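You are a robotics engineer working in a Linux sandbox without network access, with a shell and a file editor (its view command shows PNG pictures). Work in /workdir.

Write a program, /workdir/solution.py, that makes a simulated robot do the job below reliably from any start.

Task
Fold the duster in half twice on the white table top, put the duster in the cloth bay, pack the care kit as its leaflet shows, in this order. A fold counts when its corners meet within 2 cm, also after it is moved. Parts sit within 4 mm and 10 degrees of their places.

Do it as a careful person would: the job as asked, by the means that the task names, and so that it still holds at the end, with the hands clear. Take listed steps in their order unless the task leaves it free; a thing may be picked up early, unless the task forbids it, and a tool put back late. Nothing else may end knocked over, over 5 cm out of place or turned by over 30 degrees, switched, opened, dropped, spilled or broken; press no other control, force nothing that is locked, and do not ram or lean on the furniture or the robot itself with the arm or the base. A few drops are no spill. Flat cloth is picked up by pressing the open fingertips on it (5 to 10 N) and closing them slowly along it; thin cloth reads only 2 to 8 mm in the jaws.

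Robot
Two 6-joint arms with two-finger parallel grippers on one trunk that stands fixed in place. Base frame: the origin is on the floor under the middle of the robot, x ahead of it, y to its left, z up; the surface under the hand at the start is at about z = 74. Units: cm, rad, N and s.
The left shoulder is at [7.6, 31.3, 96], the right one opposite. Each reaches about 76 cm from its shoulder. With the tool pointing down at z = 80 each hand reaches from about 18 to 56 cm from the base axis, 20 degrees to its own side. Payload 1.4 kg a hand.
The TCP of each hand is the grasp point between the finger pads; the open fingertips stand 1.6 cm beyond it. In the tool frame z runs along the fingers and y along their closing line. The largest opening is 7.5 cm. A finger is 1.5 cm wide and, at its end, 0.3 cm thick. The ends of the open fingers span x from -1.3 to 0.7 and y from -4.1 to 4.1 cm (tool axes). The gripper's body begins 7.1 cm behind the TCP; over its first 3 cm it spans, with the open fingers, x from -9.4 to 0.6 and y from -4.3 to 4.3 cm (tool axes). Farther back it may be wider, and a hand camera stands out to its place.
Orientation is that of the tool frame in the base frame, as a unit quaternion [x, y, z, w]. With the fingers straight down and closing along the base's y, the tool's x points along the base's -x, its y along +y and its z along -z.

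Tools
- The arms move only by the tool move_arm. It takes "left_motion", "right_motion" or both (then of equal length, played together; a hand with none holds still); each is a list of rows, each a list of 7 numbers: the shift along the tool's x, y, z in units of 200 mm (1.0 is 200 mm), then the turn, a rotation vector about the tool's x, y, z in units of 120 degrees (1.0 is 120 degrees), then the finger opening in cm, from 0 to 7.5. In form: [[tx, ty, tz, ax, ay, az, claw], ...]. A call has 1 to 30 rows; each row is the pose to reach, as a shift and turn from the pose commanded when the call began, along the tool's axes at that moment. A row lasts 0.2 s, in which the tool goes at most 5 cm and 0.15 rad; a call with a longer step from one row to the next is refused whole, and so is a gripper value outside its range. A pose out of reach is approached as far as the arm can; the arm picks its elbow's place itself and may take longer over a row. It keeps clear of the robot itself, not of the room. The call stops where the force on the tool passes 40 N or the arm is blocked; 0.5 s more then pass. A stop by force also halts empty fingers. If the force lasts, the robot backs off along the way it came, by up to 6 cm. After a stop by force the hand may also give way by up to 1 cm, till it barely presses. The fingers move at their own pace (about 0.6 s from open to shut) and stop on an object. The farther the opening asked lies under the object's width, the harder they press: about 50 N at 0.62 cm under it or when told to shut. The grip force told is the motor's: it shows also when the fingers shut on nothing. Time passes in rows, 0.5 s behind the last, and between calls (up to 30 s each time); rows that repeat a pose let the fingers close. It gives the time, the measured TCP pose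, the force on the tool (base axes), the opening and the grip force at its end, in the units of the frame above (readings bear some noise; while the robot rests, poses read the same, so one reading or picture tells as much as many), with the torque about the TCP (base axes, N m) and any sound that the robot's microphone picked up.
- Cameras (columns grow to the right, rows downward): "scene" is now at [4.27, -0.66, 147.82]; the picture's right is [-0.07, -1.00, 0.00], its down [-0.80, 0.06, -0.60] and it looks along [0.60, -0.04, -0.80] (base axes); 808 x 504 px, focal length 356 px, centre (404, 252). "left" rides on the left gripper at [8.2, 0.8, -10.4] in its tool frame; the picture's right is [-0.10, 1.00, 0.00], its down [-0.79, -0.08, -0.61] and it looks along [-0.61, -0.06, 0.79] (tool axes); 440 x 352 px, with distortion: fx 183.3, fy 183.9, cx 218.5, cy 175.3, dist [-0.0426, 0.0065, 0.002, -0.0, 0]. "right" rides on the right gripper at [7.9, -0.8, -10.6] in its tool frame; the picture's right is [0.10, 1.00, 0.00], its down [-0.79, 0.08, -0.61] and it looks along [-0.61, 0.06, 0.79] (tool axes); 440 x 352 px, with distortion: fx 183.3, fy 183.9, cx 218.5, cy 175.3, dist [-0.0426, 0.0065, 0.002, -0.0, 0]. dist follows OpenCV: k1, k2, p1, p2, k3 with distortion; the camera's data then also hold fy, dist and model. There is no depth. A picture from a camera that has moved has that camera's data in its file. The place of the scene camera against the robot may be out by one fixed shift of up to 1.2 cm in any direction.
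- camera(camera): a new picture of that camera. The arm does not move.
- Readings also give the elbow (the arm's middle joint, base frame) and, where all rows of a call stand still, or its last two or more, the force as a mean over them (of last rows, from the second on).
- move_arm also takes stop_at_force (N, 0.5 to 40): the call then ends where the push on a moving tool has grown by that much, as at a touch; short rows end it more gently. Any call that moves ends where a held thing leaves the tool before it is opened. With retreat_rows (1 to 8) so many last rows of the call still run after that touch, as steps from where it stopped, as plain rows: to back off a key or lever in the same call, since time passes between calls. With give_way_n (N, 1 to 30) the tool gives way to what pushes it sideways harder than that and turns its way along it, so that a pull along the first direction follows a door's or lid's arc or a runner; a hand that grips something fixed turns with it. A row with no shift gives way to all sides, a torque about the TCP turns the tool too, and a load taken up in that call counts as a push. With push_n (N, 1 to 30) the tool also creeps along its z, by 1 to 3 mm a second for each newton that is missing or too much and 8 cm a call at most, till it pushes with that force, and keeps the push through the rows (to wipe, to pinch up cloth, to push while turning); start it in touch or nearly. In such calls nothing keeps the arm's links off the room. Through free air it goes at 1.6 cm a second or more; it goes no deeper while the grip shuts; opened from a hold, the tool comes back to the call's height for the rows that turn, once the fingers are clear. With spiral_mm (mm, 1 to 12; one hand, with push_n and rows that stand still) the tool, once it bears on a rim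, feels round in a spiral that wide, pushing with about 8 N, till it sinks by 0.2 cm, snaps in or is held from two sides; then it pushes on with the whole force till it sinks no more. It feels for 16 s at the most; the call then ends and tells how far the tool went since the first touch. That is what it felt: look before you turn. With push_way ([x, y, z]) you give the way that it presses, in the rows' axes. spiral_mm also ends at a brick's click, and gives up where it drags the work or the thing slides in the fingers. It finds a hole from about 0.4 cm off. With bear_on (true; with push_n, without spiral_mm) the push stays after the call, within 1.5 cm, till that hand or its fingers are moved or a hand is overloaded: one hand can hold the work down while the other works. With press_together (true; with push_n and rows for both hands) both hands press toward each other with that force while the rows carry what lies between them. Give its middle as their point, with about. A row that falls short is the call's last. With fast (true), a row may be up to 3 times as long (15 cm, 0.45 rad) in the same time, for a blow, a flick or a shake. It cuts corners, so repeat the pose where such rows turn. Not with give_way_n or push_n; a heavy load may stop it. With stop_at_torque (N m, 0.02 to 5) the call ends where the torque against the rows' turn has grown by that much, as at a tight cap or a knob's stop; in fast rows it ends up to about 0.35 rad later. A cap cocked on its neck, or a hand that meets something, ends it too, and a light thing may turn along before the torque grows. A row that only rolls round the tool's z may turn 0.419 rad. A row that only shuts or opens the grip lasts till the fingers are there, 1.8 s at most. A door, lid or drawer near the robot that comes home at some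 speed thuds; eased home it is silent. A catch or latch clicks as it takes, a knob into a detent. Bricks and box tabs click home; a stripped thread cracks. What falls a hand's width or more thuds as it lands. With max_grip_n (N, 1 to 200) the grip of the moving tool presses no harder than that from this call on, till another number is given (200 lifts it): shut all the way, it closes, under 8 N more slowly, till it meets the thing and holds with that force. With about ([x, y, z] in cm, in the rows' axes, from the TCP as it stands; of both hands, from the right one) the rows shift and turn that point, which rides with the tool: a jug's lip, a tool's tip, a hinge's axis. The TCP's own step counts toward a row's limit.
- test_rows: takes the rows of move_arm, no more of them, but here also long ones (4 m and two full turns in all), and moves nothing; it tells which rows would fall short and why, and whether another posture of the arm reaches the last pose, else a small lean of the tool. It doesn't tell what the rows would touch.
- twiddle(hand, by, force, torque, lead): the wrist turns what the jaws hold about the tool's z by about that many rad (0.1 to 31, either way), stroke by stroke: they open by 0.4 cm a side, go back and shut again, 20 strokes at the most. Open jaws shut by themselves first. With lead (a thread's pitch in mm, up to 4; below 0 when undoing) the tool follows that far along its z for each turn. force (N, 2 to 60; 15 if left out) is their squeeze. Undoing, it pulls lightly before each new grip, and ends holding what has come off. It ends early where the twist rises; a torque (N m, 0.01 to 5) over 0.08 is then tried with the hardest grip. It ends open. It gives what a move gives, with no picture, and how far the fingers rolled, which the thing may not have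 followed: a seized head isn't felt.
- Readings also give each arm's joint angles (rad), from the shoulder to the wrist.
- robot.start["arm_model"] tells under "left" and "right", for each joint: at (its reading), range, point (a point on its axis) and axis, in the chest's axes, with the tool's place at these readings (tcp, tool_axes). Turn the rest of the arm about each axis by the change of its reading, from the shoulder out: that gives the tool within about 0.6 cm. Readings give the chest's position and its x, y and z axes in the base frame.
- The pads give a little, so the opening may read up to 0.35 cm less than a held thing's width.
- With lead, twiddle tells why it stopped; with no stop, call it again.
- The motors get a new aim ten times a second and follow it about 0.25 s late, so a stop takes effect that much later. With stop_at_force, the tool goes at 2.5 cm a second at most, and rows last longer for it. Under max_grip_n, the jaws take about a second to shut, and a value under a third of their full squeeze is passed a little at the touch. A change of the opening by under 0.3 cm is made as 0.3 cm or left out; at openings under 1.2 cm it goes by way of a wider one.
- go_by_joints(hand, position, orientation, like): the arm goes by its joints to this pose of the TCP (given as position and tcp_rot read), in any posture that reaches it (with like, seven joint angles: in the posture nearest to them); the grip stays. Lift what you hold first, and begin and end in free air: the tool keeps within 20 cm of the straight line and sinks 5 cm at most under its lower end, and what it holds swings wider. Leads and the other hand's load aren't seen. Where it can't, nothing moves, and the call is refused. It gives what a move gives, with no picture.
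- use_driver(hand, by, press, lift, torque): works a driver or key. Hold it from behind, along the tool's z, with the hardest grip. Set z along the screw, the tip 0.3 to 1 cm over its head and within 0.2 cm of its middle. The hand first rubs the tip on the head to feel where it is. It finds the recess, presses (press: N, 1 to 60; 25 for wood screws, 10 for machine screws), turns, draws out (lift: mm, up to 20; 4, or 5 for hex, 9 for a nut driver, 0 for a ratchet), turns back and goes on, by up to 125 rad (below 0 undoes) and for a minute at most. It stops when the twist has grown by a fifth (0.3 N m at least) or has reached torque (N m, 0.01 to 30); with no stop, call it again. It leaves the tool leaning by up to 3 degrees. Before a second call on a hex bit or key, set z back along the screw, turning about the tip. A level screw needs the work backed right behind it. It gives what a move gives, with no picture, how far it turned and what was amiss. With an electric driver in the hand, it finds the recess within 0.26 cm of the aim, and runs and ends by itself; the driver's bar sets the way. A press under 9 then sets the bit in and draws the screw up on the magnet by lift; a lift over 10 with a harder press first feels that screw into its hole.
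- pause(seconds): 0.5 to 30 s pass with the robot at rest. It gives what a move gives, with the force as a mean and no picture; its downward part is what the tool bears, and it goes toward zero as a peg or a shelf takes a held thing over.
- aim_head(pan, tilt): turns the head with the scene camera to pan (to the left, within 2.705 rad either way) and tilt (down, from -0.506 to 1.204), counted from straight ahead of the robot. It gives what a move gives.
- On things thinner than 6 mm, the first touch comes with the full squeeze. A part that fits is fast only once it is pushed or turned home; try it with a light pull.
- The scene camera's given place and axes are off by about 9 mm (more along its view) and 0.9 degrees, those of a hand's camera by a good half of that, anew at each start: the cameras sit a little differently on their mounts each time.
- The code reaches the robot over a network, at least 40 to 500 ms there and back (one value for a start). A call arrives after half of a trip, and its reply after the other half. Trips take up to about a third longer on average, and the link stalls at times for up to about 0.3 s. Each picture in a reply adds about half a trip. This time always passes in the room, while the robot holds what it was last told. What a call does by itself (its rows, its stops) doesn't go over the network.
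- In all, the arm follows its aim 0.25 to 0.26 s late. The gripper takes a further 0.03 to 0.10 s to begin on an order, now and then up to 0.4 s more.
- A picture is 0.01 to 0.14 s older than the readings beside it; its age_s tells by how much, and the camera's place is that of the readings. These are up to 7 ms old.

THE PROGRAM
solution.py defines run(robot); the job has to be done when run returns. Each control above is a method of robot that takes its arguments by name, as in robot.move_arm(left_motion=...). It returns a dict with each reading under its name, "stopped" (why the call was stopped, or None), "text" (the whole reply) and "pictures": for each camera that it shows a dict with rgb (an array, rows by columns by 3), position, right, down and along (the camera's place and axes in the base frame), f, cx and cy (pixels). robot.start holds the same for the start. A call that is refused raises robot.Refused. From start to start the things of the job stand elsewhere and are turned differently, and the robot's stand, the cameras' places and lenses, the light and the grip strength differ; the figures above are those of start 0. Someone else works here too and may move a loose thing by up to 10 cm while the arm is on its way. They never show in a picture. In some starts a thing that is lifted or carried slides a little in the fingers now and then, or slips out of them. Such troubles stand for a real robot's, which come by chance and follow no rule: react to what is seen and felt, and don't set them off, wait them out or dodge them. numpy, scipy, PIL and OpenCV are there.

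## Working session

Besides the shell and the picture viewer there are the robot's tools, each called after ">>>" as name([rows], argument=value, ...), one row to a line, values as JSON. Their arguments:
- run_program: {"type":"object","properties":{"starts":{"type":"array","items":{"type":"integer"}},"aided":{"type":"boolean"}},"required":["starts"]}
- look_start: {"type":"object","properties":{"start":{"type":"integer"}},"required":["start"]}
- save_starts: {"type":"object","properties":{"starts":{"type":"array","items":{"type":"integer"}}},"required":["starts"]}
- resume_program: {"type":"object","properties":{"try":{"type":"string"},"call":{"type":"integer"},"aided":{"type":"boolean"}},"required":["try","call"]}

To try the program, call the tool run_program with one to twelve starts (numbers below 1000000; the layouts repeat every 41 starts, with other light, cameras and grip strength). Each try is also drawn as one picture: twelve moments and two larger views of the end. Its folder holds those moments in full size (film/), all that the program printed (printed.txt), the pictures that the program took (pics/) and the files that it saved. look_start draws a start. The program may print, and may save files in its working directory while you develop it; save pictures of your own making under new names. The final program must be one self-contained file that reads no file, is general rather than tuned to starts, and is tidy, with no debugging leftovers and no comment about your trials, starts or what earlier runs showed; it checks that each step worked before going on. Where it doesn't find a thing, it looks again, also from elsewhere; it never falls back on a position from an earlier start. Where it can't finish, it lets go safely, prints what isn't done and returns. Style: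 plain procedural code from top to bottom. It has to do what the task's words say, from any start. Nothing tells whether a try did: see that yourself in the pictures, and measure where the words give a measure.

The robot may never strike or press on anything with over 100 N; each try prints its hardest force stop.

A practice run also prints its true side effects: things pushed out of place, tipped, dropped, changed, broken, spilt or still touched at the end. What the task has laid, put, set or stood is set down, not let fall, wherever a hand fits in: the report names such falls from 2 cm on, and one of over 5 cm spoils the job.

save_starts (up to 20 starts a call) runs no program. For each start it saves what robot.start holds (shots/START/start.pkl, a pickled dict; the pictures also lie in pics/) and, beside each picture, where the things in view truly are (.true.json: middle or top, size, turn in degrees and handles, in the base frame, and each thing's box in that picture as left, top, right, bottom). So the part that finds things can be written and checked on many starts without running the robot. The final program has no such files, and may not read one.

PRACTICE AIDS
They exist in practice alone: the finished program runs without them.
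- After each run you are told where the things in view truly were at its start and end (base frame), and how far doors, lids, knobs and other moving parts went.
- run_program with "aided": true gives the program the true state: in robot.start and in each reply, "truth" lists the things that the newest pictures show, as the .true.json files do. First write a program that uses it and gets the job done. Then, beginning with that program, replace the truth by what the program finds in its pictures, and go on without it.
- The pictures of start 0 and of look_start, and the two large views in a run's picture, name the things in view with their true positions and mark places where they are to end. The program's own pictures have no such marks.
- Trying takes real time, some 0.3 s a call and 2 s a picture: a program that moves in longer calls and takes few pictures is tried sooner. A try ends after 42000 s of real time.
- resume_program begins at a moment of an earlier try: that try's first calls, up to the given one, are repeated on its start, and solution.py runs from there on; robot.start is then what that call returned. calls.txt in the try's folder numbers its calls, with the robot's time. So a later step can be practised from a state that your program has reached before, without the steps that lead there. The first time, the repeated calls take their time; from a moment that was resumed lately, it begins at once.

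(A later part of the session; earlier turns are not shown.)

```bash
cd /workdir/dev && sed -n 1,470p e_cloth.py
```

```text
# ---------------------------------------------------------------- seeing the duster

CLOTH = 28.8
CLOTH_Z = TABLE_Z + 0.15
SPACING = 0.25


def cloth_mask(view, pale=False):
    """Which pixels show the orange duster. Seen at a flat angle it is pale; against the caddy's card it must not be."""
    view = leaving_out(view, [placed(PARTS[name]["edges"][0], pose) for name, pose in S["parts"].items()])
    caddy = np.vstack([placed(CADDY["edges"][0] * [1, 1, up], S["caddy"]) for up in (0, 1)])
    off_caddy = leaving_out(view, [caddy])["free"] > 0
    red, yellow, _ = np.moveaxis(cv2.GaussianBlur(view["tones"], (0, 0), 0.6), -1, 0)
    core = (red > 0.26) & (red < 0.72) & (yellow > np.where(off_caddy, 0.3 if pale else 0.52, 0.6))
    core = cv2.dilate(cv2.morphologyEx(np.uint8(core), cv2.MORPH_OPEN, np.ones((2, 2))), np.ones((5, 5)))
    return core * (red + yellow > np.where(off_caddy, 0.45 if pale else 0.55, 0.9)) * view["free"]


def cloth_outline(view, middle, reach, z=CLOTH_Z):
    """The duster's outline on the level z within reach of middle, anticlockwise in even steps; or None."""
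    steps = np.arange(-reach, reach, 0.125)
    places = np.stack(np.broadcast_arrays(middle[0] + steps, middle[1] + steps[:, None], z), -1)
    on_table = (np.abs(places[..., :2] - S["table"]) < TABLE_HALF + 2).all(-1)
    covered = sample(np.float32(cloth_mask(view)), project(view, places), 0) * on_table
    contours = cv2.findContours(np.uint8(cv2.GaussianBlur(covered, (0, 0), 1.0) > 0.45), cv2.RETR_EXTERNAL,
                                cv2.CHAIN_APPROX_NONE)[0]
    largest = max(contours, key=cv2.contourArea, default=None)
    if largest is None or cv2.contourArea(largest) < 12 * 64:
        return None
    points = places[largest[:, 0, 1], largest[:, 0, 0], :2]
    points = points if cv2.contourArea(largest, oriented=True) > 0 else points[::-1]
    points = sum(np.roll(points, shift, 0) for shift in (-1, 0, 1)) / 3
    way = np.append(0, np.cumsum(np.linalg.norm(np.diff(points, axis=0), axis=1)))
    return np.stack([np.interp(np.arange(0, way[-1], SPACING), way, column) for column in points.T], 1)


def area_of(outline):
    return cv2.contourArea(np.float32(outline))


def see_cloth(tag=""):
    """The duster's outline from the head; if it does not show there, from the hands that are free."""
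    view = look("scene")
    outline = cloth_outline(view, S["zone"] + [14, 0], 45)
    top(tag, view, outline)  # DEV
    for hand in SIDE:
        if outline is None and not any(map(has_cloth, SIDE)):
            views = overviews(at(S["zone"] + [8, 20 * SIDE[hand]], TABLE_Z), hand)
            outlines = [cloth_outline(view, S["zone"] + [14, 0], 45) for view in views]
            outline = max((one for one in outlines if one is not None), key=area_of, default=None)
    if outline is None:
        raise Failed("the duster is not to be found")
    return outline


def line_of(points):
    """The line through these points: a point on it, its direction, and their mean distance from it."""
    _, sizes, axes = np.linalg.svd(points - points.mean(0), full_matrices=False)
    return points.mean(0), axes[0] * np.sign(axes[0] @ (points[-1] - points[0])), sizes[1] / math.sqrt(len(points))


def leg_of(outline, corner, way, first, last):
    """The outline between two distances from a corner, anticlockwise (way 1) or clockwise."""
    return outline[(corner["index"] + int(way) * np.arange(round(first / SPACING), round(last / SPACING))) % len(outline)]


def corner_at(outline, index, first, last):
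    """The corner at this point of the outline, judged by its legs between two distances from there: its tip, the way
    into the cloth, and a flaw below 1 if it is square. Legs that begin farther off pass over a dog-ear."""
    corner = {"index": index, "tip": outline[index], "legs": last}
    (a, along_a, rough_a), (b, along_b, rough_b) = (line_of(leg_of(outline, corner, way, first, last)) for way in (1, -1))
    angle = wrap(angle_of(along_b) - angle_of(along_a))
    corner["inward"] = heading(angle_of(along_a) + angle % (2 * math.pi) / 2)
    if not 0.6 < angle < 2.5:
        return dict(corner, flaw=9.0)
    crossing = a + along_a * np.linalg.solve(np.column_stack([along_a, -along_b]), b - a)[0]
    blunt = max(0.0, norm(crossing - corner["tip"]) - first + 0.55)
    flaw = norm([(angle - math.pi / 2) / 0.5, max(rough_a, rough_b) / 0.25, blunt / 0.9, 0.6 * (first > 1)])
    return dict(corner, tip=corner["tip"] + (crossing - corner["tip"]) * (flaw < 1) * (1.0 if first > 1 else 0.5), flaw=flaw)


def corners_of(outline):
    """The corners at all points where the outline sticks out."""
    ahead, behind = np.roll(outline, -8, 0) - outline, outline - np.roll(outline, 8, 0)
    bend = np.arctan2(behind[:, 0] * ahead[:, 1] - behind[:, 1] * ahead[:, 0], (ahead * behind).sum(1))
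    sharpest = np.max([np.roll(bend, shift) for shift in range(-7, 8)], 0)
    return [min(corner_at(outline, i, 0.75, 4.75), corner_at(outline, i, 2.75, 7.0), key=lambda corner: corner["flaw"])
            for i in np.nonzero((bend == sharpest) & (bend > 0.6))[0]]


def corner_in(view, corner, reach, z=CLOTH_Z):
    """Fits a right angle to the duster in a close picture, within reach of this corner. Gives it, or None."""
    legs = corner.get("legs", 4.75)
    steps = np.arange(-reach - legs - 1.5, reach + legs + 1.5, 0.1)
    pixels = project(view, np.stack(np.broadcast_arrays(corner["tip"][0] + steps, corner["tip"][1] + steps[:, None], z), -1))
    free = sample(view["free"], pixels, 0)
    inside = cv2.GaussianBlur((2 * sample(np.float32(cloth_mask(view, True)), pixels, 0) - 1) * free, (0, 0), 2.0)
    shifts, best = grid((-reach, -reach), (reach, reach), 0.1), (0.55, None)
    lengths, depths = np.repeat(np.linspace(0.18, 0.95, 13) * legs, 6), np.tile(np.linspace(-0.75, 0.75, 6), 13)
    for turn in np.linspace(-8, 8, 13) / legs ** 2:
        a, b = (heading(angle_of(corner["inward"]) + turn + side * math.pi / 4) for side in (1, -1))
        probes = np.vstack([np.outer(lengths, a) + np.outer(depths, b), np.outer(lengths, b) + np.outer(depths, a)])
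        scores = (sample(inside, (shifts[:, None] + probes - steps[0]) / 0.1) * np.tile(np.sign(depths), 2)).mean(1)
        scores -= 0.02 * np.linalg.norm(shifts, axis=1) + 0.05 * abs(turn)
        if scores.max() > best[0]:
            shift = shifts[scores.argmax()]
            blunt = sample(inside, (shift + np.array([[0.45, 0.45], [0.8, 0.4], [0.4, 0.8]]) @ [a, b] - steps[0]) / 0.1).mean() < 0
            best = (scores.max(), dict(corner, tip=corner["tip"] + shift, inward=unit(a + b), blunt=blunt, fit=scores.max()))
    found = best[1] or corner  # DEV
    keep(view, view["name"] + "_corner", [at(found["tip"] + 3 * k * heading(angle_of(found["inward"]) + s * math.pi / 4), z) for k in (0, 1) for s in (1, -1)])  # DEV
    print("corner", view["name"], "%.2f" % best[0], corner["tip"], found["tip"] - corner["tip"], "%.2f" % wrap(angle_of(found["inward"]) - angle_of(corner["inward"])), near_corner(found["tip"]), "BLUNT" * int(found.get("blunt", 0)))  # DEV
    return best[1]


def rectangle_of(outline):
    """The rectangle round an outline: its middle, its long side's heading (ahead or to the right), length and width."""
    middle, sizes, angle = cv2.minAreaRect(np.float32(outline))
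    angle = wrap(math.radians(angle + 90 * (sizes[1] > sizes[0])) + math.pi / 4, math.pi) - math.pi / 4
    return np.array(middle), angle, max(sizes), min(sizes)


def openness(outline):
    return area_of(outline) / CLOTH ** 2


# ---------------------------------------------------------------- holding the duster

# A scoop has one fingertip on the table this far outside an edge, and the other on the cloth this far inside it.
OUTSIDE, DEEP = 1.2, 4.0
# The hands scoop an edge this far in from its corners, and pinch a corner this far from its tip.
INSET, OFF_TIP = 1.5, 2.7
# Held by a hem, the duster hangs this long. One layer reads less than TWO_LAYERS between the fingers.
HANGS, TWO_LAYERS = 25.8, 0.26
# Laying an end down, the fingers trail by this angle and stop this far short of its place.
TRAIL, HELD = 0.65, 2.3
# The hands keep an edge taut by drawing this much apart.
TAUT = 0.6


class LostHold(Exception):
    """The duster is not in the fingers as it should be."""


def has_cloth(hand):
    return S["grip"][hand] < 0.5 and gap(hand) > max(0.07, S["grip"][hand] + 0.03)


def tip_of(hand):
    return placed(TIP, S["pose"][hand])


def between_hands():
    return (tip_of("left") - tip_of("right"))[:2]


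def holding(hand, spot, height, R, towards=None):
    """The pose with the fingertips at this height over spot, leaning outwards as far as the reach needs."""
    tip = at(spot, S["felt table"][hand] + height)
    axis = at(left_of(heading(bearing(hand, spot)) if towards is None else towards), 0)
    for lean in np.arange(0, 1.2, 0.025):
        leant = rot(-lean * axis) @ R
        if margin(hand, tip - leant @ TIP, leant, slice(1, 4)) > 0.1:
            break
    return tip - leant @ TIP, leant


def pitch_for(span):
    """How far two hands that face each other lean apart, with their fingertips this far from each other."""
    return max(0.22, 1.12 - 0.045 * span)


def facing(end, ahead, span, stations):
    """The ways of both hands, facing each other across a line that runs ahead to end, through stations: how far
    short of that end, how high, and how much the fingers trail."""
    along = left_of(ahead)
    return {hand: [holding(hand, end + side * span / 2 * along - short * ahead, height,
                           rot(at(along * sum(trail), 0)) @ tool(angle_of(-side * along), pitch_for(span)), ahead)
                   for short, height, *trail in stations] for hand, side in SIDE.items()}


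def abreast(stations, span):
    """The same over the zone, through stations (how far from its near end, how high)."""
    return facing(S["zone"], heading(0), span, [(-x, height) for x, height in stations])


def in_caddy_frame(spots):
    return (spots - S["caddy"][0][:2]) @ S["caddy"][1][:2, :2]


def level_at(spot):
    """How high over the table the duster rests at this spot."""
    x, y = in_caddy_frame(spot)
    if abs(x) > CADDY_HALF[0] or abs(y) > CADDY_HALF[1]:
        return 0.0
    return FLOOR_Z if x > BAY_X - BAY_HALF else FOAM_Z


def cloth_obstacles():
    """What a hand has to keep off when it reaches for the duster, which may lie on the caddy or in its bay."""
    things = obstacles(("duster", "caddy", "bay"))
    pieces = [(-11, 0, 6.35, 11, FOAM_Z - 0.6)] + [(BAY_X + 10.8 * x, 10.8 * y, 0.5 + 10.5 * abs(y), 0.5 + 10.5 * abs(x), RIM_Z)
                                                   for x, y in ((1, 0), (-1, 0), (0, 1), (0, -1))]
    for k, (x, y, half_x, half_y, height) in enumerate(pieces):
        things[k] = (chain(S["caddy"], (np.array([x, y, 0]), np.eye(3))), np.array([half_x, half_y, height]), False)
    return things


def pinching(hand, spot, yaws, pitch):
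    """The first pose with both fingertips on spot, closing across one of yaws and clear of everything; or None."""
    things = cloth_obstacles()
    for yaw in yaws:
        for lean in sorted(pitch + np.arange(-0.7, 0.6, 0.1), key=lambda lean: abs(lean - pitch - 0.01)):
            R = tool(yaw, lean)
            pose = (at(spot, TABLE_Z + level_at(spot) + 0.7 * abs(math.sin(lean))) - R @ TIP, R)
            if -0.55 < lean < 0.75 and min(margin(hand, *raised(pose, up)) for up in (0, 5)) > 0.08 and \
                    clearance(placed(hand_points(5.5), raised(pose, 0.3)), things) > 0.6 and has_room(hand, pose):
                return pose
    return None


def hold_at(hand, spot, yaws, pitch, opening=DEEP + OUTSIDE, corner=None, still=(0, 0)):
    """A plan for a pinch, or None if the hand cannot get there. The hand's camera will aim it by the corner. The
    finger on the side that still points to keeps its place while they close."""
    pose = pinching(hand, spot, yaws, pitch)
    return pose and {"pose": pose, "spot": spot, "yaws": np.array(yaws), "pitch": pitch, "opening": opening,
                     "corner": corner, "still": np.array(still)}


def corner_hold(hand, corner, way, pitch, inset, depth, outside=OUTSIDE):
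    """The plan for pinching the edge that leaves a corner anticlockwise (way 1) or clockwise: inset along that edge,
    with one fingertip at this depth inside it and the other one outside."""
    along, inward = (heading(angle_of(corner["inward"]) + side * way * math.pi / 4) for side in (-1, 1))
    return hold_at(hand, corner["tip"] + along * inset + inward * (depth - outside) / 2,
                   angle_of(along) + np.array([0, 0.25, -0.25]), pitch, depth + outside, corner, inward * (outside > 0))


def fit_together(holds):
    """Whether both hands can take their holds, and the poses a little higher, without meeting each other."""
    if not all(holds.values()):
        return False
    poses = {hand: holds[hand]["pose"] for hand in SIDE}
    clouds = [placed(hand_points(5.5), pose) for pose in poses.values()]
    nearer = 0.5 * unit(poses["right"][0] - poses["left"][0]) - [0, 1.2, 0]
    places = {hand: [poses[hand][0] + nearer * side * inward + UP * up
                     for inward, up in ((-6, 14), (1, 14), (1, 9), (1, 5), (1, 0.5))] for hand, side in SIDE.items()}
    ways = {hand: [(p, reachable_pose(hand, p, wrist_angles(hand, *poses[hand]))) for p in places[hand]] for hand in SIDE}
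    return cKDTree(clouds[0]).query(clouds[1])[0].min() > 2.5 and accepted(ways)


def approach(goals):
    """Takes the empty hands over everything to these poses; one after the other if they meet on the way."""
    ways = {hand: way_over(hand, goal) for hand, goal in goals.items()}
    if not travel({hand: way[:1] * (max(map(len, ways.values())) - len(way)) + way for hand, way in ways.items()}):
        withdraw([hand for hand in SIDE if not has_cloth(hand)])
        if not all(go_over(hand, goal) for hand, goal in sorted(goals.items(), key=lambda pair: -pair[1][0][0])):
            raise LostHold


def press(frames, force, **options):
    """Runs the rows with the fingertips pressed on what lies under them."""
    down = np.mean([R.T @ -UP for _, R, _ in frames[0].values()], 0)
    return play(frames, push_n=force, push_way=[float(v) for v in unit(down)], **options)


def give_of(hand, pose):
    """How far a pressed arm gives: outwards, and along its fingers."""
    return 0.018 * (pose[0] - BASE[hand])[:2] + 1.3 * pose[1][:2, 2]


def bear_evenly(poses, force):
    """Presses the open fingertips down at these poses and rolls the hands till both tips bear alike."""
    shifts = {hand: -give_of(hand, pose) for hand, pose in poses.items()}
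    turns = {hand: at(0.025 * left_of(heading(bearing(hand, p))), 0) for hand, (p, R) in poses.items()}
    gains, levers = {hand: 0.02 for hand in poses}, {hand: 0.0 for hand in poses}
    for rows in (7, 3, 3, 3, 3, 3):
        press([{hand: (S["aim"][hand][0] + at(shifts[hand] * share, -0.04 * (k + 1)),
                       rot(turns[hand] * share) @ S["aim"][hand][1], S["grip"][hand]) for hand in poses}
               for k, share in enumerate(np.linspace(0, 1, rows) if rows > 3 else np.ones(rows))], force)
        bearing_well = []
        for hand, pose in poses.items():
            axis = unit(np.cross(pose[1][:, 1], UP))
            twist, load = axis @ S["last"][hand + "_wrist_torque"], S["last"][hand + "_ft_force"][2]
            lever = np.clip(100 * twist / max(load, 3.0) / (S["grip"][hand] / 2), -1, 1)
            gains[hand] *= 0.55 if lever * levers[hand] < -0.1 else 1.0
            shifts[hand], turns[hand] = 0.5 * (placed(TIP, pose) - tip_of(hand))[:2], gains[hand] * lever * axis
            levers[hand] = lever
            bearing_well.append(abs(lever) < 0.45 and load > 0.7 * force)
            print("   bear", hand, "%.2f" % lever, load, -2 * shifts[hand])  # DEV
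        if all(bearing_well):
            break
    for hand, pose in poses.items():
        S["felt table"][hand] = TABLE_Z + np.clip((tip_of(hand) - placed(TIP, pose))[2] - 0.1, -0.7, 0.7)


def pinch(holds, force):
    """Pinches up the cloth as planned and lifts it a little."""
    poses, openings = ({hand: hold[key] for hand, hold in holds.items()} for key in ("pose", "opening"))
    if not play(rows_through([{hand: (*raised(pose, up), openings[hand]) for hand, pose in poses.items()}
                              for up in (3.0, 1.2, 0.8)], 3.0)):
        raise LostHold
    behind = {hand: np.clip(S["aim"][hand][0] - S["pose"][hand][0], -0.8, 0.8) for hand in poses}
    play([{hand: (p + behind[hand] * [1, 1, 0.5] + UP * 0.5, R, openings[hand]) for hand, (p, R) in poses.items()}] * 2)
    bear_evenly(poses, force)
    down = {hand: tip_of(hand) - placed(TIP, pose) for hand, pose in poses.items()}  # DEV
    for _ in range(3):
        openings = {hand: min(openings[hand], gap(hand)) * (gap(hand) > 0.5) for hand in poses}
        shares = [*np.linspace(0, 1, round(max(openings.values()) / 0.4) + 1), 1]
        if press([{hand: (S["aim"][hand][0] + at(holds[hand]["still"] * 0.5 * share * opening, -0.04 * (k + 1)),
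                          S["aim"][hand][1], float(opening * (1 - share))) for hand, opening in openings.items()}
                  for k, share in enumerate(shares)], force):
            break
    S["grip"].update({hand: 0.0 for hand in poses})
    got = {hand: tip_of(hand) - placed(TIP, pose) for hand, pose in poses.items()}  # DEV
    play(rows_through([{hand: (*raised(S["aim"][hand], 4.0), 0.0) for hand in poses}] * 2, 2.0))
    resync(*poses)
    if max(map(gap, poses)) > 0.5:
        set_grip(poses, [0.0] * 4)
    picture(list(poses)[0])  # DEV
    for hand in poses: print("   pinch", hand, placed(TIP, poses[hand])[:2], "open %.1f" % holds[hand]["opening"], "down", down[hand], "got", got[hand], "gap", gap(hand), near_corner3(tip_of(hand)))  # DEV


def aimed(hand, hold, layers, reach=2.5):
    """The same plan after a look with the hand's camera; None if the duster is no longer there, or its corner is
    not found where several layers are to be taken."""
    view, corner, spot = look(hand), hold["corner"], hold["spot"]
    z = CLOTH_Z + 0.1 * (layers - 1) + level_at(spot)
    seen = corner and corner_in(view, corner, reach, z)
    if seen is None:
        pixels = project(view, np.column_stack([grid(spot - 3.5, spot + 3.5, 0.5), np.full(225, z)]))
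        covered = sample(np.float32(cloth_mask(view, True)), pixels, 0).sum()
        return hold if covered >= 0.15 * sample(view["free"], pixels, 0).sum() and layers == 1 else None
    turn = wrap(angle_of(seen["inward"]) - angle_of(corner["inward"]))
    R = rot([0, 0, turn])[:2, :2]
    return hold_at(hand, seen["tip"] + R @ (spot - corner["tip"]), hold["yaws"] + turn, hold["pitch"], hold["opening"],
                   seen, R @ hold["still"])


def hovering(hold):
    """The pose over a hold from which the hand's camera also sees its corner."""
    p, R = hold["pose"]
    to_corner = hold["corner"]["tip"] - hold["spot"] if hold["corner"] else np.zeros(2)
    return p + at(unit(to_corner) * max(0.3 * norm(to_corner), norm(to_corner) - 2.5), 5.0), R


def take_up(holds, force=6, layers=1):
    """The hands go to their holds and pinch up the duster; one that gets nothing tries again, reaching farther in.
    Gives the holds taken."""
    S["grip"].update({hand: hold["opening"] for hand, hold in holds.items()})
    approach({hand: hovering(hold) for hand, hold in holds.items()})
    hands = list(holds)
    for _ in range(3):
        holds = dict(holds, **{hand: aimed(hand, holds[hand], layers) for hand in hands})
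        if not all(holds.values()):
            break
        pinch({hand: holds[hand] for hand in hands}, force)
        hands = [hand for hand in holds if not has_cloth(hand)]
        if not hands:
            return holds
        for hand in hands:
            holds[hand] = dict(holds[hand], opening=min(OPEN, holds[hand]["opening"] + 0.8),
                               spot=holds[hand]["spot"] + 0.4 * holds[hand]["still"], still=0.5 * holds[hand]["still"])
        play([{hand: (*hovering(holds[hand]), holds[hand]["opening"]) for hand in hands}] * 3)
    raise LostHold


def carry_cloth(ways, step=3.0):
    """Takes the hands that hold the duster along their ways. After a stop they go on if they still hold it."""
    frames = rows_through(frames_along(ways, step))
    for _ in range(4):
        if play(frames) or not all(map(has_cloth, ways)):
            break
        nearest = np.argmin([sum(norm(frame[hand][0] - S["pose"][hand][0]) for hand in ways) for frame in frames])
        frames = frames[min(nearest + 2, len(frames) - 1):]
    if not all(has_cloth(hand) and norm(way[-1][0] - S["pose"][hand][0]) < 8 for hand, way in ways.items()):
        raise LostHold


def let_go(*hands, wide=3.0):
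    """Opens the fingers close over the table and lifts them off the cloth."""
    play([{hand: (*raised(S["aim"][hand], 0.05 * k), wide * min(k, 5) / 5) for hand in hands} for k in range(1, 7)])
    travel({hand: [raised(S["aim"][hand], 7.0)] for hand in hands}, step=2.5)


def withdraw(hands=tuple(SIDE)):
    """Takes the hands up and apart, then out of the head's view."""
    ways = {}
    for hand in hands:
        p, R = S["aim"][hand]
        if abs(p[1]) < 40:
            away = p + [max(0.0, 28 - p[0]), 8 * SIDE[hand], 7 * (p[2] < 92)]
            ways[hand] = [(away, wrist_pose(hand, away, wrist_angles(hand, p, R)))]
    if ways:
        travel(ways)
    park(*hands)


def trailing_way(hand):
    """A way that lifts the duster off the table and draws it across the zone, so that its farthest corner trails."""
    side, here = SIDE[hand], tip_of(hand)[:2]
    first, last = S["zone"] + [7, -16 * side], S["zone"] + [12, 18 * side]
    way = [(here, 8 + 2 * level_at(here)), (0.6 * here + 0.4 * (S["zone"] + [12, 0]), 28), (first + [2, 6 * side], 39), (first, 39),
           (0.9 * first + 0.1 * last, 34), (0.1 * first + 0.9 * last, 4), (last, 2)]
    return [holding(hand, spot, height, tool(-0.7 * side, 0.3)) for spot, height in way]


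def lay_aside():
    """After a mishap: lays down in the zone what a hand still holds, and takes the hands away."""
    resync(*SIDE)
    holders = [hand for hand in SIDE if has_cloth(hand)]
    high = any(tip_of(hand)[2] > TABLE_Z + 8 for hand in holders)
    if len(holders) == 2 and high:
        travel(abreast([(2, 20), (20, 2)], max(11.0, norm(between_hands()) - 1)))
    empty = [hand for hand in SIDE if hand not in holders]
    S["grip"].update({hand: 3.0 for hand in empty})
    withdraw(empty)
    if len(holders) == 1 and high:
        travel({holders[0]: trailing_way(holders[0])})
    if holders:
        travel({hand: [raised(S["aim"][hand], min(0.0, TABLE_Z + level_at(tip_of(hand)[:2]) + 2 - tip_of(hand)[2]))]
                for hand in holders})
        let_go(*holders)
    withdraw()


# ---------------------------------------------------------------- spreading the duster

def hanging_stations(x):
    """Stations that lift the duster from where the hands hold it till it hangs free at x."""
    here = (tip_of("left") + tip_of("right"))[0] / 2 - S["zone"][0]
    return [(0.85 * here + 0.15 * x, 13), (0.4 * here + 0.6 * x, 25), (x, HANGS + 4)]


def lay_out(span, length=None):
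    """Lifts the duster by both hands and lays it down going away from the robot, so that its lower end trails.
    If it is not known how long it hangs, the hands first draw it taut."""
    first, last = (max(21.0 - S["zone"][0], -7), (1.5, 1.6)) if length else (-4.0, (3, 2.2))
    carry_cloth(abreast(hanging_stations(first), span))
    while span - norm(between_hands()) < 1.2 and span < 40 and not length:
        span += 2.5
        carry_cloth(abreast([(first, HANGS + 4)], span))
    if not length:
        span = norm(between_hands())
        length = HANGS - 6 * (span > 31)
    print("taut at", round(norm(between_hands()), 1), gap("left"), gap("right"))  # DEV
    # The lower end first only grazes the table, so that it trails and does not tuck under.
    graze = [(first, length + 0.8)] * 4 + [(5, length - 0.9), (9, length - 3)]
    carry_cloth(abreast(graze + [(length + last[0], last[1])], span), 2.0)
    S["trailing"] = S["zone"]


def edge_hold(hand, corner, way, pitch, top_only):
    """The plan for taking an edge at its corner. With both fingertips on the cloth it takes only the top layer."""
    return corner_hold(hand, corner, way, pitch, *((INSET + 0.6, 5.7, -0.5) if top_only else (INSET, DEEP)))


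def by_edge(outline, corners):
    """Hangs the duster by the corners of an edge that faces the robot. If it lay open, it is then folded in half;
    else it is laid out again."""
    top_only, pitch = openness(outline) < 0.6, pitch_for(norm(corners["left"]["tip"] - corners["right"]["tip"]) - 2 * INSET)
    holds = {hand: edge_hold(hand, corner, SIDE[hand], pitch, top_only) for hand, corner in corners.items()}
    if not fit_together(holds):
        return False
    top("edge", pts=[hold["spot"] for hold in holds.values()], outline=outline); print("EDGE", top_only)  # DEV
    if openness(outline) > 0.84: mark("edge%d" % _N[0])  # DEV
    seen = [hold["corner"] for hold in take_up(holds).values()]
    length, span = norm(seen[0]["tip"] - seen[1]["tip"]), norm(between_hands())
    whole = openness(outline) > 0.84 and length > CLOTH - 0.6 and not any(corner.get("blunt", True) for corner in seen)
    print("   edge %.2f span %.2f" % (length, span), whole, gap("left"), gap("right"))  # DEV
```

```bash
cd /workdir/dev && sed -n 470,940p e_cloth.py
```

```text
    print("   edge %.2f span %.2f" % (length, span), whole, gap("left"), gap("right"))  # DEV
    if not (whole and max(map(gap, SIDE)) < TWO_LAYERS and first_fold(span + TAUT)):
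        lay_out(span, HANGS - top_only)
        smooth_far_hem()
    return True


def smooth_far_hem():
    """Lets go of the hem by which the duster was laid out, and pats its corners flat."""
    held = (tip_of("left") + tip_of("right"))[:2] / 2
    slip_off(heading(0), min(5.0, S["table"][0] + 9 - held[0]))
    far = {hand: corner_in(look(hand), corner, 2.0) for hand, corner in end_corners(held + [HELD, 0], heading(0), CLOTH).items()}
    print("SMOOTH", tr())  # DEV
    if any(far.values()):
        pat({hand: corner for hand, corner in far.items() if corner})


def turn_out(near, far, holds, mirrored):
    """The near hand takes a corner, the other one the edge beside it. They hang the duster and lay it out sideways,
    so that the corner's other edge comes to face the robot."""
    take_up(holds)
    side, span = SIDE[near], np.clip(norm(between_hands()), 17.0, 19.5)
    across, out = heading(-0.44 * side), heading(1.13 * side)
    inner = np.array([max(32.5, S["zone"][0] + 3), max(-10.0, S["table"][1] - 7) if near == "left" else 10.0])
    start, way = (inner - out * 2, out) if mirrored else (inner + out * (HANGS + 3), -out)

    def ways(stations):
        return {near: [holding(near, spot, height, tool(angle_of(across), 0.3)) for spot, height in stations],
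                far: [holding(far, spot + span * across, max(height, 3.5), tool(bearing(far, spot + span * across)))
                      for spot, height in stations]}

    carry_cloth({hand: [raised(S["aim"][hand], 8.0)] for hand in SIDE})
    carry_cloth(ways([(start + 8 * way + [2, 0], HANGS + 6), (start, HANGS + 6)]))
    stations = ((0, HANGS + 1.5), (2, HANGS - 1), (HANGS + 1, 3.5), (HANGS + 4, 0.8))
    carry_cloth(ways([(start + way * gone, height) for gone, height in stations]))
    let_go(*SIDE, wide=5.0)
    S["trailing"] = start


def by_corner(outline, corner, way):
    """Takes a square corner and the straight edge that leaves it this way round."""
    leg = leg_of(outline, corner, way, 0, 26)
    near, far = sorted(SIDE, key=lambda hand: SIDE[hand] * (leg[81] - corner["tip"])[1])
    at_corner = edge_hold(near, corner, way, 0.3, openness(outline) < 0.6)
    for k in (81, 89, 73, 95) if at_corner else ():
        spot = leg[k] + 3.0 * way * left_of(unit(leg[k + 8] - leg[k - 8]))
        holds = {near: at_corner, far: hold_at(far, spot, bearing(far, spot) + np.array([0, 0.5, -0.5, 1, -1]), 0.0)}
        if fit_together(holds):
            top("turn", pts=[hold["spot"] for hold in holds.values()], outline=outline); print("TURN", near, way)  # DEV
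            turn_out(near, far, holds, way != SIDE[near])
            return True
    return False


def end_hold(hand, end, other):
    """The plan for pinching a point that sticks out, facing the other hand's point."""
    along = other - end["tip"]
    inward = unit(end["inward"] + 0.3 * unit(along))
    return hold_at(hand, end["tip"] + OFF_TIP * inward, [angle_of(inward + weight * unit(along)) for weight in (0.5, 2, 9)],
                   pitch_for(norm(along) - 4))


def by_ends(outline, left, right):
    """Takes two points that stick out and lays the duster out between them."""
    holds = {"left": end_hold("left", left, right["tip"]), "right": end_hold("right", right, left["tip"])}
    if not fit_together(holds):
        return False
    top("ends", pts=[hold["spot"] for hold in holds.values()], outline=outline); print("ENDS")  # DEV
    take_up(holds)
    lay_out(max(norm(between_hands()) - 1, 15.0))
    let_go(*SIDE)
    return True


def by_point(outline, edge, inward):
    """One hand takes the top layer near the border and draws the duster across the zone. The other one takes the
    corner that trails, and both lay it out."""
    for hand in sorted(SIDE, key=lambda hand: norm(edge - BASE[hand][:2]) + 15 * SIDE[hand] * inward[1]):
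        hold = hold_at(hand, edge + 4.2 * inward, angle_of(inward) + np.array([0, 0.5, -0.5, math.pi, 1, -1]), 0.1, 4.6)
        if hold:
            break
    else:
        return False
    top("trail", pts=[hold["spot"]], outline=outline); print("TRAIL")  # DEV
    take_up({hand: hold})
    carry_cloth({hand: trailing_way(hand)}, 3.5)
    other, held = other_hand(hand), tip_of(hand)[:2]
    tail = max(corners_of(see_cloth("tail")), key=lambda end: norm(end["tip"] - held), default=None)
    hold = tail and norm(tail["tip"] - held) > 18 and end_hold(other, tail, held)
    if hold and gap(hand) < 0.45:
        take_up({other: hold})
        lay_out(max(norm(between_hands()) - 1, 15.0))
        let_go(*SIDE)
    else:
        let_go(hand)
        S["trailing"] = tail["tip"] if tail else S["zone"]
    return True


def ways_to_spread(outline):
    """What the duster might be taken by: (merit, the step, its arguments)."""
    corners, middle, is_open, found = corners_of(outline), outline.mean(0), openness(outline) > 0.33, []
    for first in corners:
        from_tail, flaw = norm(first["tip"] - S["trailing"]), min(first["flaw"], 1.5)
        found.append((8 + 25 * (not is_open) + 0.5 * norm(first["tip"] - middle) - 0.2 * from_tail - 2 * flaw, by_point,
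                      (first["tip"], unit(first["inward"] + unit(middle - first["tip"])))))
        for way in (1, -1):
            rough = line_of(leg_of(outline, first, way, 1, 21))[2]
            if flaw < 1 and rough < 0.55 and is_open:
                found.append((39 - 8 * flaw - 0.3 * from_tail - 10 * rough, by_corner, (first, way)))
        for second in corners:
            between, along = first["tip"] - second["tip"], (second["index"] - first["index"]) % len(outline) * SPACING
            length, flaws = norm(between), (flaw, min(second["flaw"], 1.5))
            if unit(between)[1] > 0.5 and length > 17:
                merit = min(length, 28) - 4 * sum(flaws) - 0.3 * (first["tip"] + second["tip"] - 2 * middle)[0]
                found.append((merit - 10 * (along > length + 8 and openness(outline) > 0.6), by_ends, (first, second)))
                if max(flaws) < 1.1 and 24.5 < length < CLOTH + 1.4 and 21 < along < length + 1.5 and openness(outline) > 0.45:
                    merit = 65 if length > CLOTH - 1.2 else 40
                    found.append((merit - sum(flaws), by_edge, ({"left": first, "right": second},)))
    for k in range(0, len(outline), 16):
        found.append((0.0, by_point, (outline[k - 4], left_of(unit(outline[k] - outline[k - 8])))))
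    return found


def spread_more(outline, chance):
    """Makes the most promising step towards a duster that hangs by one hem; chance varies the choice."""
    def rank(way):
        return chance * S["dice"].normal() - way[0] + 15 * (way[1] is not by_corner and way[1].__name__ == S["last step"])

    for _, step, arguments in sorted(ways_to_spread(outline), key=rank):
        if step(outline, *arguments):
            S["last step"] = step.__name__
            return
    raise Failed("the duster lies out of reach")


# ---------------------------------------------------------------- folding

# How far short of the far end, and how high, the hands pass as they lay half of the duster down and turn back over it.
FOLDING = [(1, HANGS - 0.9), (5, 23), (10.5, 20), (15, 17.3), (18.3, 14.5), (16, 11), (13, 9.2), (9.5, 6.3, 0.3 * TRAIL)]


def end_corners(end, outward, width):
    """By hand, the corners of an end of this width as they should be."""
    along = left_of(outward) * np.sign(outward[0])
    return {hand: {"tip": end + side * width / 2 * along, "inward": unit(-outward - side * along), "legs": 7.0}
            for hand, side in SIDE.items()}


def slip_off(way, reach=5.0):
    """Lets go of what was laid down going this way: the upper fingers open, then the lower ones slide out."""
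    start, frames = {hand: S["aim"][hand] for hand in SIDE}, []
    steps = [(opening, 0, 0) for opening in (0.7, 1.4, 2.0, 2.0)] + [(2.0, ahead, 0) for ahead in np.arange(0.7, reach, 0.7)]
    for opening, ahead, up in steps + [(2.0, reach + 0.3, 1.0), (2.0, reach + 0.3, 3.5)]:
        frames.append({})
        for hand, (p, R) in start.items():
            tip = placed(TIP, (p, R)) + R[:, 1] * np.sign(R[:2, 1] @ -way) * opening / 2 + at(way * ahead, up)
            frames[-1][hand] = (*holding(hand, tip[:2], tip[2] - S["felt table"][hand], R), opening)
    play(frames)


def lay_on(far, span, height, held, inset=None):
    """Lays the end that the hands hold, this far from its edge, on the far corners. With an inset the left hand comes
    down that far from its corner; else the hands share what is left of the span."""
    ahead = -left_of(unit(far["left"]["tip"] - far["right"]["tip"]))
    for stations in ([(held + 3.0, height + 2.0, TRAIL)] * 2, [(held + 0.8, height + 0.5, TRAIL)] + [(held, height, TRAIL)] * 2):
        ends = {hand: corner["tip"] + (S["aim"][hand][0] - S["pose"][hand][0])[:2] * [0, 1] for hand, corner in far.items()}
        end = (ends["left"] + ends["right"]) / 2 if inset is None else ends["left"] - left_of(ahead) * (span / 2 + inset)
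        carry_cloth(facing(end, ahead, span, stations), 1.2)
        if len(stations) == 2:
            far = {hand: corner_in(look(hand), dict(corner, legs=4.75), 1.5, CLOTH_Z + 0.2) or corner for hand, corner in far.items()}
    for hand in SIDE: keep(look(hand), "down"); print("DOWN", hand, "tip-far", (tip_of(hand)[:2] - far[hand]["tip"]) @ np.array([ahead, left_of(ahead)]).T, tr() and [(np.array(c) + at(gauge(), 0) - tip_of(hand)).round(1).tolist() for c in tr()[0] if norm(c - tip_of(hand)) < 7])  # DEV
    slip_off(ahead)
    return far, ahead


def pat(corners):
    """A pinch leaves a corner curled. The shut fingertips brush these corners outwards and hold them flat."""
    def poses(inside, height):
        return {hand: holding(hand, corner["tip"] + inside * corner["inward"], levels[hand] + height, tool(-0.5 * SIDE[hand]))
                for hand, corner in corners.items()}

    def run_through(stations, step):
        play(rows_through([{hand: (*pose, 0.0) for hand, pose in poses(*station).items()} for station in stations], step))

    levels = {hand: level_at(corner["tip"]) for hand, corner in corners.items()}
    S["grip"].update({hand: 0.0 for hand in corners})
    travel({hand: [pose] for hand, pose in poses(5.5, 4.0).items()})
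    run_through([(5.5, 1.2)] + [(5.5, -0.4)] * 3, 1.0)
    levels = {hand: tip_of(hand)[2] - S["felt table"][hand] for hand in corners}
    print("   pat levels", levels, [S["last"][hand + "_ft_force"] for hand in corners])  # DEV
    run_through([(5.5, 0.9), (5.5, 0.7), (0.8, 0.6)], 0.7)
    patted("swept", corners)  # DEV
    run_through([(0.8, 1.5), (2.5, 4.0)], 1.5)
    corners = {hand: corner_in(look(hand), corner, 3.0, CLOTH_Z + level_at(corner["tip"])) or corner for hand, corner in corners.items()}
    run_through([(1.3, 2.5)] + [(0.8, -0.6)] * 15, 1.0)
    patted("held", corners)  # DEV
    run_through([(0.8, 1.0), (1.5, 4.0)], 1.5)
    patted("free", corners)  # DEV


def first_fold(span):
    """With a hem in the hands: hangs the duster, lays its lower half down towards the robot and the hem on its far
    end. Tells whether that end came to lie flat; if not, the hands still hold the duster."""
    end = np.array([max(43.0, S["zone"][0] + 14.5), max(0.5, S["zone"][1])])
    carry_cloth(abreast(hanging_stations(end[0] + 8 - S["zone"][0]), span))
    carry_cloth(facing(end, heading(0), span, [(-8, HANGS + 2)] + [(-8, HANGS + 0.8)] * 4 + FOLDING), 1.5)
    far = {hand: corner_in(look(hand), corner, 4.0) for hand, corner in end_corners(end, heading(0), CLOTH).items()}
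    between = all(far.values()) and far["left"]["tip"] - far["right"]["tip"]
    print("FAR", between, norm(between), tr())  # DEV
    if abs(norm(between) - CLOTH - 0.3) > 1.3 or min(corner["fit"] for corner in far.values()) < 0.72:
        return False
    far, ahead = lay_on(far, span, 1.1, HELD)
    S["folds"] = 1
    for hand in SIDE: keep(look(hand), "laid" + hand)  # DEV
    print("LAID", strip_err(ahead))  # DEV
    pat(far)
    S["askew"] = not layers_meet(far, 1.8, 1.9)
    return True


def unfold(outline):
    """Takes the top layer of a first fold that has gone wrong and lays the duster out again."""
    middle, angle, length, width = rectangle_of(outline)
    ahead = heading(angle + math.pi / 2)
    holds = {hand: corner_hold(hand, corner, -SIDE[hand], pitch_for(length - 5), 2.5, 6.6, -2.0)
             for hand, corner in end_corners(middle + ahead * width / 2, ahead, length).items()}
    print("UNFOLD")  # DEV
    if fit_together(holds):
        take_up(holds)
        lay_out(norm(between_hands()), HANGS - 2.2)
        smooth_far_hem()


def turn_strip(outline):
    """Presses both hands on the duster that is folded once and turns it on the table till it points ahead."""
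    middle, first, _, _ = rectangle_of(outline)
    goal, frames = np.array([max(46.0, S["zone"][0] + 17), S["zone"][1] + 1]), []
    for share in [0] * 5 + list(np.linspace(0, 1, 20)) + [1] * 2:
        angle, centre = first * (1 - share), middle + share * (goal - middle)
        frames.append({hand: holding(hand, centre - side * 9 * heading(angle), 0.5, rot([-0.3 * side * math.cos(angle), 0, 0])
                                     @ tool(angle + 0.455 - 0.925 * side)) for hand, side in SIDE.items()})
    S["grip"].update({hand: 0.0 for hand in SIDE})
    approach({hand: raised(pose, 4.0) for hand, pose in frames[0].items()})
    if play(rows_through([{hand: (*raised(pose, up), 0.0) for hand, pose in frames[0].items()} for up in (1.5, 0.3, 0.3)], 2.0)):
        press([{hand: (p - at(give_of(hand, (p, R)), 0) * min(k / 4, 1), R, 0.0) for hand, (p, R) in frame.items()}
               for k, frame in enumerate(frames)], 4)
    travel({hand: [(S["aim"][hand][0] + [0, side, 3.0], S["aim"][hand][1])] for hand, side in SIDE.items()}, 2.0)


def take_both_layers(corners, ahead):
    """Takes the near end of the strip. A scoop would leave the lower of the two loose corners lying. So the right hand
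    takes the crease and stands the end up against the left hand's inner finger; then the outer finger slides under it."""
    def fenced(opening, lean, height):
        R = rot(at(-lean * along, 0)) @ hold["pose"][1]
        half = R[:, 1] * np.sign(R[:2, 1] @ ahead) * opening / 2
        return at(fence + behind - half[:2], S["felt table"]["left"] + height + half[2]) - R @ TIP, R, float(opening)

    def standing_up(lean):
        forward, height = 0.72 * hem * heading(math.pi / 4 + 0.7 * lean)
        return holding("right", fence + forward * ahead - 0.6 * hem * along, height,
                       rot(at(0.6 * along, 0.2)) @ tool(angle_of(along), 0.45), ahead)

    along, wide, behind = left_of(ahead), 5.8, 0.0
    drawn = dict(corners["left"], tip=corners["left"]["tip"] - ahead - 2 * along, inward=heading(angle_of(ahead) - 0.7), legs=4.75)
    holds = {"left": corner_hold("left", drawn, 1, 0.6, 2.3, 4.2, wide - 4.2),
             "right": corner_hold("right", corners["right"], -1, 0.38, 1.2, DEEP)}
    if not all(holds.values()):
        raise LostHold
    S["grip"]["left"] = wide
    take_up({"right": holds["right"]}, layers=2)
    S["askew"] = True
    approach({"left": hovering(holds["left"])})
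    hold = aimed("left", holds["left"], 2, 3.5)
    if hold is None:
        raise LostHold
    fence, hem = hold["spot"] + hold["still"] * wide / 2, np.clip(norm(hold["corner"]["tip"] - tip_of("right")[:2]) - 0.8, 10.5, 12.5)
    sample_view(look("left"), "drawn", ahead); print("HEM", hem)  # DEV
    play(rows_through([{"left": fenced(wide, 0.03, height)} for height in (3.6, 1.3, 1.1)], 3.0))
    behind = np.clip(S["aim"]["left"][0] - S["pose"]["left"][0], -0.8, 0.8)[:2]
    play([{"left": fenced(wide, 0.03, 0.7)}] * 2)
    low = 0.7 + 0.06 * np.clip(S["last"]["left_ft_force"][2], 0, 9)
    tent("crease", ahead)  # DEV
    carry_cloth({"right": [standing_up(0.0)]}, 1.0)
    tent("raised", ahead)  # DEV
    for height in low + np.array([0, 0.3, 0.6]):
        openings = [*np.arange(gap("left"), 0.5, -0.25), 0, 0, 0]
        leans, rises = np.interp(openings, [2.6, 4.0, wide], [0.55, 0.26, 0.03]), np.interp(openings, [0, 2], [0.3, 0])
        if play([{"left": fenced(opening, lean, height + rise), "right": (*standing_up(lean), 0.0)}
                 for opening, lean, rise in zip(openings, leans, rises)]):
            break
    tent("shut", ahead)  # DEV
    if not has_cloth("left"):
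        carry_cloth({"right": [raised(holds["right"]["pose"], up) for up in (5, 1.5)]}, 1.5)
        raise LostHold
    return fence


def second_fold(outline):
    """Folds the strip into a square: takes its near end, draws the strip into reach, and lays that end on the far one."""
    middle, angle, length, width = rectangle_of(outline)
    set_layers(heading(angle))  # DEV
    ahead = heading(angle)
    pin = take_both_layers(end_corners(middle - ahead * length / 2, -ahead, width), ahead)
    span = width - 1.4
    here, end = pin - left_of(ahead) * span / 2, np.array([max(43.0, S["zone"][0] + 14.5), S["zone"][1]])
    carry_cloth(facing(here, ahead, span, [(-2, 7)]), 1.5)
    tent("up", ahead)  # DEV
    carry_cloth(facing(here, ahead, span, [(-3, 13)]), 2.0)
    carry_cloth(facing(end, heading(0), span, [(7, 21)] + FOLDING[:1]), 1.5)
    sample_view(look("scene"), "hang2", ahead)  # DEV
    carry_cloth(facing(end, heading(0), span, FOLDING[1:]), 1.5)
    far = {hand: corner_in(look(hand), corner, 4.5, CLOTH_Z + 0.45 - 0.25 * SIDE[hand])
           for hand, corner in end_corners(end, heading(0), width).items()}
    print("far", layers(heading(0)))  # DEV
    if not all(far.values()):
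        raise LostHold
    far, ahead = lay_on(far, span, 1.3, 3.6, 1.5)
    S["folds"], S["open corner"] = 2, angle_of(ahead) + math.pi / 4
    keep(look("left"), "released"); print("RELEASED", layers(ahead))  # DEV
    withdraw(["right"])
    pat({"left": far["left"]})
    print("PATTED", layers(ahead))  # DEV
    S["askew"] = not layers_meet({"left": far["left"]}, 1.9, 1.8)


# ---------------------------------------------------------------- putting the duster in the bay

def diagonal_of(outline):
    """The middle of the folded duster, and the way from there to its open corner."""
    middle, angle, length, width = rectangle_of(outline)
    S["open corner"] += wrap(angle + math.pi / 4 - S["open corner"], math.pi / 2)
    out = heading(S["open corner"])
    return middle, out * (width + length) / math.sqrt(8)


def stow(outline):
    """Scoops up the corner where both creases meet, which holds all layers alike, and tows the duster into the bay."""
    middle, diagonal = diagonal_of(outline)
    inward, depth = unit(diagonal), 5.0
    hold = hold_at("right", middle - diagonal + inward * (depth - OUTSIDE) / 2,
                   angle_of(inward) - math.pi / 2 + np.array([0, 0.2, -0.2, 0.4]), 0.1, depth + OUTSIDE,
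                   {"tip": middle - diagonal, "inward": inward})
    if hold is None:
        raise LostHold
    pose = take_up({"right": hold}, 8, 4)["right"]["pose"]
    watch("right", "got"); print("GOT", layers(heading(S["open corner"] - math.pi / 4)))  # DEV
    here, bay = tip_of("right")[:2], placed(np.array([BAY_X, 0, 0]), S["caddy"])[:2]
    way = heading(angle_of(S["caddy"][1][:, 0]) - 0.87)
    swing = wrap(angle_of(way) - angle_of(-diagonal))
    approach = np.maximum(bay - 25 * way, [28, -math.inf])
    stations = [(here - 2 * unit(diagonal), 3, 0), (0.6 * here + 0.4 * approach, 3, 0.6), (approach, 3.5, 1)]
    stations += [(bay + way * gone, height, 1) for gone, height in ((-19, 6), (-14, 7), (-9, 6.5), (-1.5, 5.2))]
    carry_cloth({"right": [holding("right", spot, height, rot([0, 0, swing * share]) @ pose[1])
                           for spot, height, share in stations]}, 1.5)
    watch("right", "wall"); print("WALL", layers(heading(angle_of(-way) - math.pi / 4)))  # DEV
    carry_cloth({"right": [holding("right", bay + way * gone, height, rot([0, 0, swing]) @ pose[1])
                           for gone, height in ((2, 3.2), (5.5, 1.6))]}, 1.2)
    R = S["aim"]["right"][1]
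    play([{"right": (*holding("right", bay + way * (5.5 + opening / 2), 1.6, R), opening)} for opening in (0.6, 1.2, 1.8, 2.4, 3.0, 3.0)])
    travel({"right": [(S["aim"]["right"][0] - R[:, 2] * 5, R), raised(S["aim"]["right"], 8.0)]}, 2.0)
    S["folds"], S["open corner"] = 3, angle_of(-way)


def corner_views(corners):
    """Close pictures of these corners, from outside and from so low down that the edges of the layers show."""
    poses = {}
    for hand, corner in corners.items():
        spot = corner["tip"] + 6.5 * corner["inward"]
        yaw = bearing(hand, spot) + np.clip(wrap(angle_of(corner["inward"]) - bearing(hand, spot)), -1.7, 1.7)
        poses[hand] = holding(hand, spot, 2.4 + 8 * level_at(spot), tool(yaw, 0.62 - 0.5 * level_at(spot)))
        S["grip"][hand] = OPEN
    if all(norm(pose[0] - S["aim"][hand][0]) < 12 for hand, pose in poses.items()):
        travel({hand: [raised(pose, 1.5), pose, pose] for hand, pose in poses.items()})
    else:
        approach(poses)
    return {hand: look(hand) for hand in corners}


def top_corner(view, corner, z):
    """The corner of the top layer: the nearest point to the outline's corner that can be reached from well inside
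    without crossing the dark line of an edge."""
    legs = np.array([heading(angle_of(corner["inward"]) + side * math.pi / 4) for side in (1, -1)])
    spots = corner["tip"] + np.dstack(np.meshgrid(*[np.arange(-2, 7.5, 0.05)] * 2)) @ legs
    pixels = project(view, np.dstack([spots, np.full(spots.shape[:2], z)]))
    light = np.log(np.float32(view["rgb"] @ [0.55, 0.35, 0.1]) + 6)
    contrast = sample(np.abs(cv2.GaussianBlur(light, (0, 0), 0.9) - cv2.GaussianBlur(light, (0, 0), 2.2)), pixels)
    marks = cv2.morphologyEx(np.uint8(contrast > max(0.027, 4 * np.median(contrast))), cv2.MORPH_CLOSE, np.ones((3, 3)))
    _, labels, sizes, _ = cv2.connectedComponentsWithStats(marks)
    lines = marks * (sizes[:, 2:4].max(1) > 24)[labels]
    smooth = cv2.erode(np.uint8(sample(cloth_mask(view, True), pixels, 0) > lines), np.ones((25, 25)))
    labels = cv2.connectedComponents(smooth)[1]
    inner = labels[140:, 140:]
    if not inner.any():
        return spots[-1, -1]
    layer = spots[cv2.dilate(np.uint8(labels == np.bincount(inner[inner > 0]).argmax()), np.ones((35, 35))) > 0]
    return layer[np.linalg.norm(layer - corner["tip"], axis=1).argmin()]


def layers_meet(corners, short, over=math.inf):
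    """Whether at these corners the top layer ends less than short from the outline's corner, and less than over
    from where the corner is given."""
    views, meet = corner_views(corners), True
    for hand, corner in corners.items():
        z = CLOTH_Z + 0.2 + level_at(corner["tip"] + 5 * corner["inward"])
        seen = corner_in(views[hand], dict(corner, legs=6.0), 3.0, z)
        tip = seen and top_corner(views[hand], seen, z)
        meet &= bool(seen and norm(tip - seen["tip"]) < short and norm(tip - corner["tip"]) < over)
        checked(hand, views[hand], corners, seen, tip)  # DEV
    meet = oracle(meet)  # DEV
    return meet


def open_corner(outline):
    middle, diagonal = diagonal_of(outline)
    return {"tip": middle + diagonal, "inward": -unit(diagonal)}


def is_strip(outline):
    _, _, length, width = rectangle_of(outline)
    print("is_strip", width, length, area_of(outline) / (width * length))  # DEV
    return 13.9 < width < 15.7 and 28 < length < 31.5 and area_of(outline) > 0.9 * width * length


def is_square(outline):
    _, _, length, width = rectangle_of(outline)
    print("is_square", width, length, area_of(outline) / (width * length))  # DEV
    return 13.5 < width and length < 16.3 and area_of(outline) > 0.84 * width * length


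def is_in_bay(outline):
    return np.abs(in_caddy_frame(outline) - [BAY_X, 0]).max() < BAY_HALF + 0.6


# ---------------------------------------------------------------- the cloth's place

def choose_zone():
    """The middle of the near end of the patch of table on which the duster is spread."""
    x, y = S["table"]
    S["zone"] = np.array([max(25.0, x - 33), max(y + 1.5, -1.5)])
    S["felt table"] = {hand: TABLE_Z for hand in SIDE}


def in_zone(spots, extra=0.0):
    x, y = (spots - S["zone"]).T
    return (x < 40 + extra) & (y < 26 + extra)


def note_duster(outline):
    (x, y), sizes, angle = cv2.minAreaRect(np.float32(outline))
    S["duster"] = ((np.array([x, y, TABLE_Z]), rot([0, 0, math.radians(angle)])), np.append(sizes, 4.4) / 2, False)


def clear_zone():
    """Stands the parts that are in the duster's way farther to the left."""
    for _ in range(16):
        check_parts()
        extra = {name: 5.0 if name == "bottle" else PARTS[name]["size"][0] / 2 - 1 for name in S["parts"]}
        names = [name for name, pose in S["parts"].items() if in_zone(pose[0][:2], extra[name])]
        names.sort(key=lambda name: (name != "bottle", norm(S["parts"][name][0][:2] - BASE["left"][:2])))
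        if not any(shift_part("left", name, S["zone"] + [8, 40], lambda spots: ~in_zone(spots, extra[name] + 1.5))
                   for name in names):
            print("zone left with", names)  # DEV
            break
        park("left")
```

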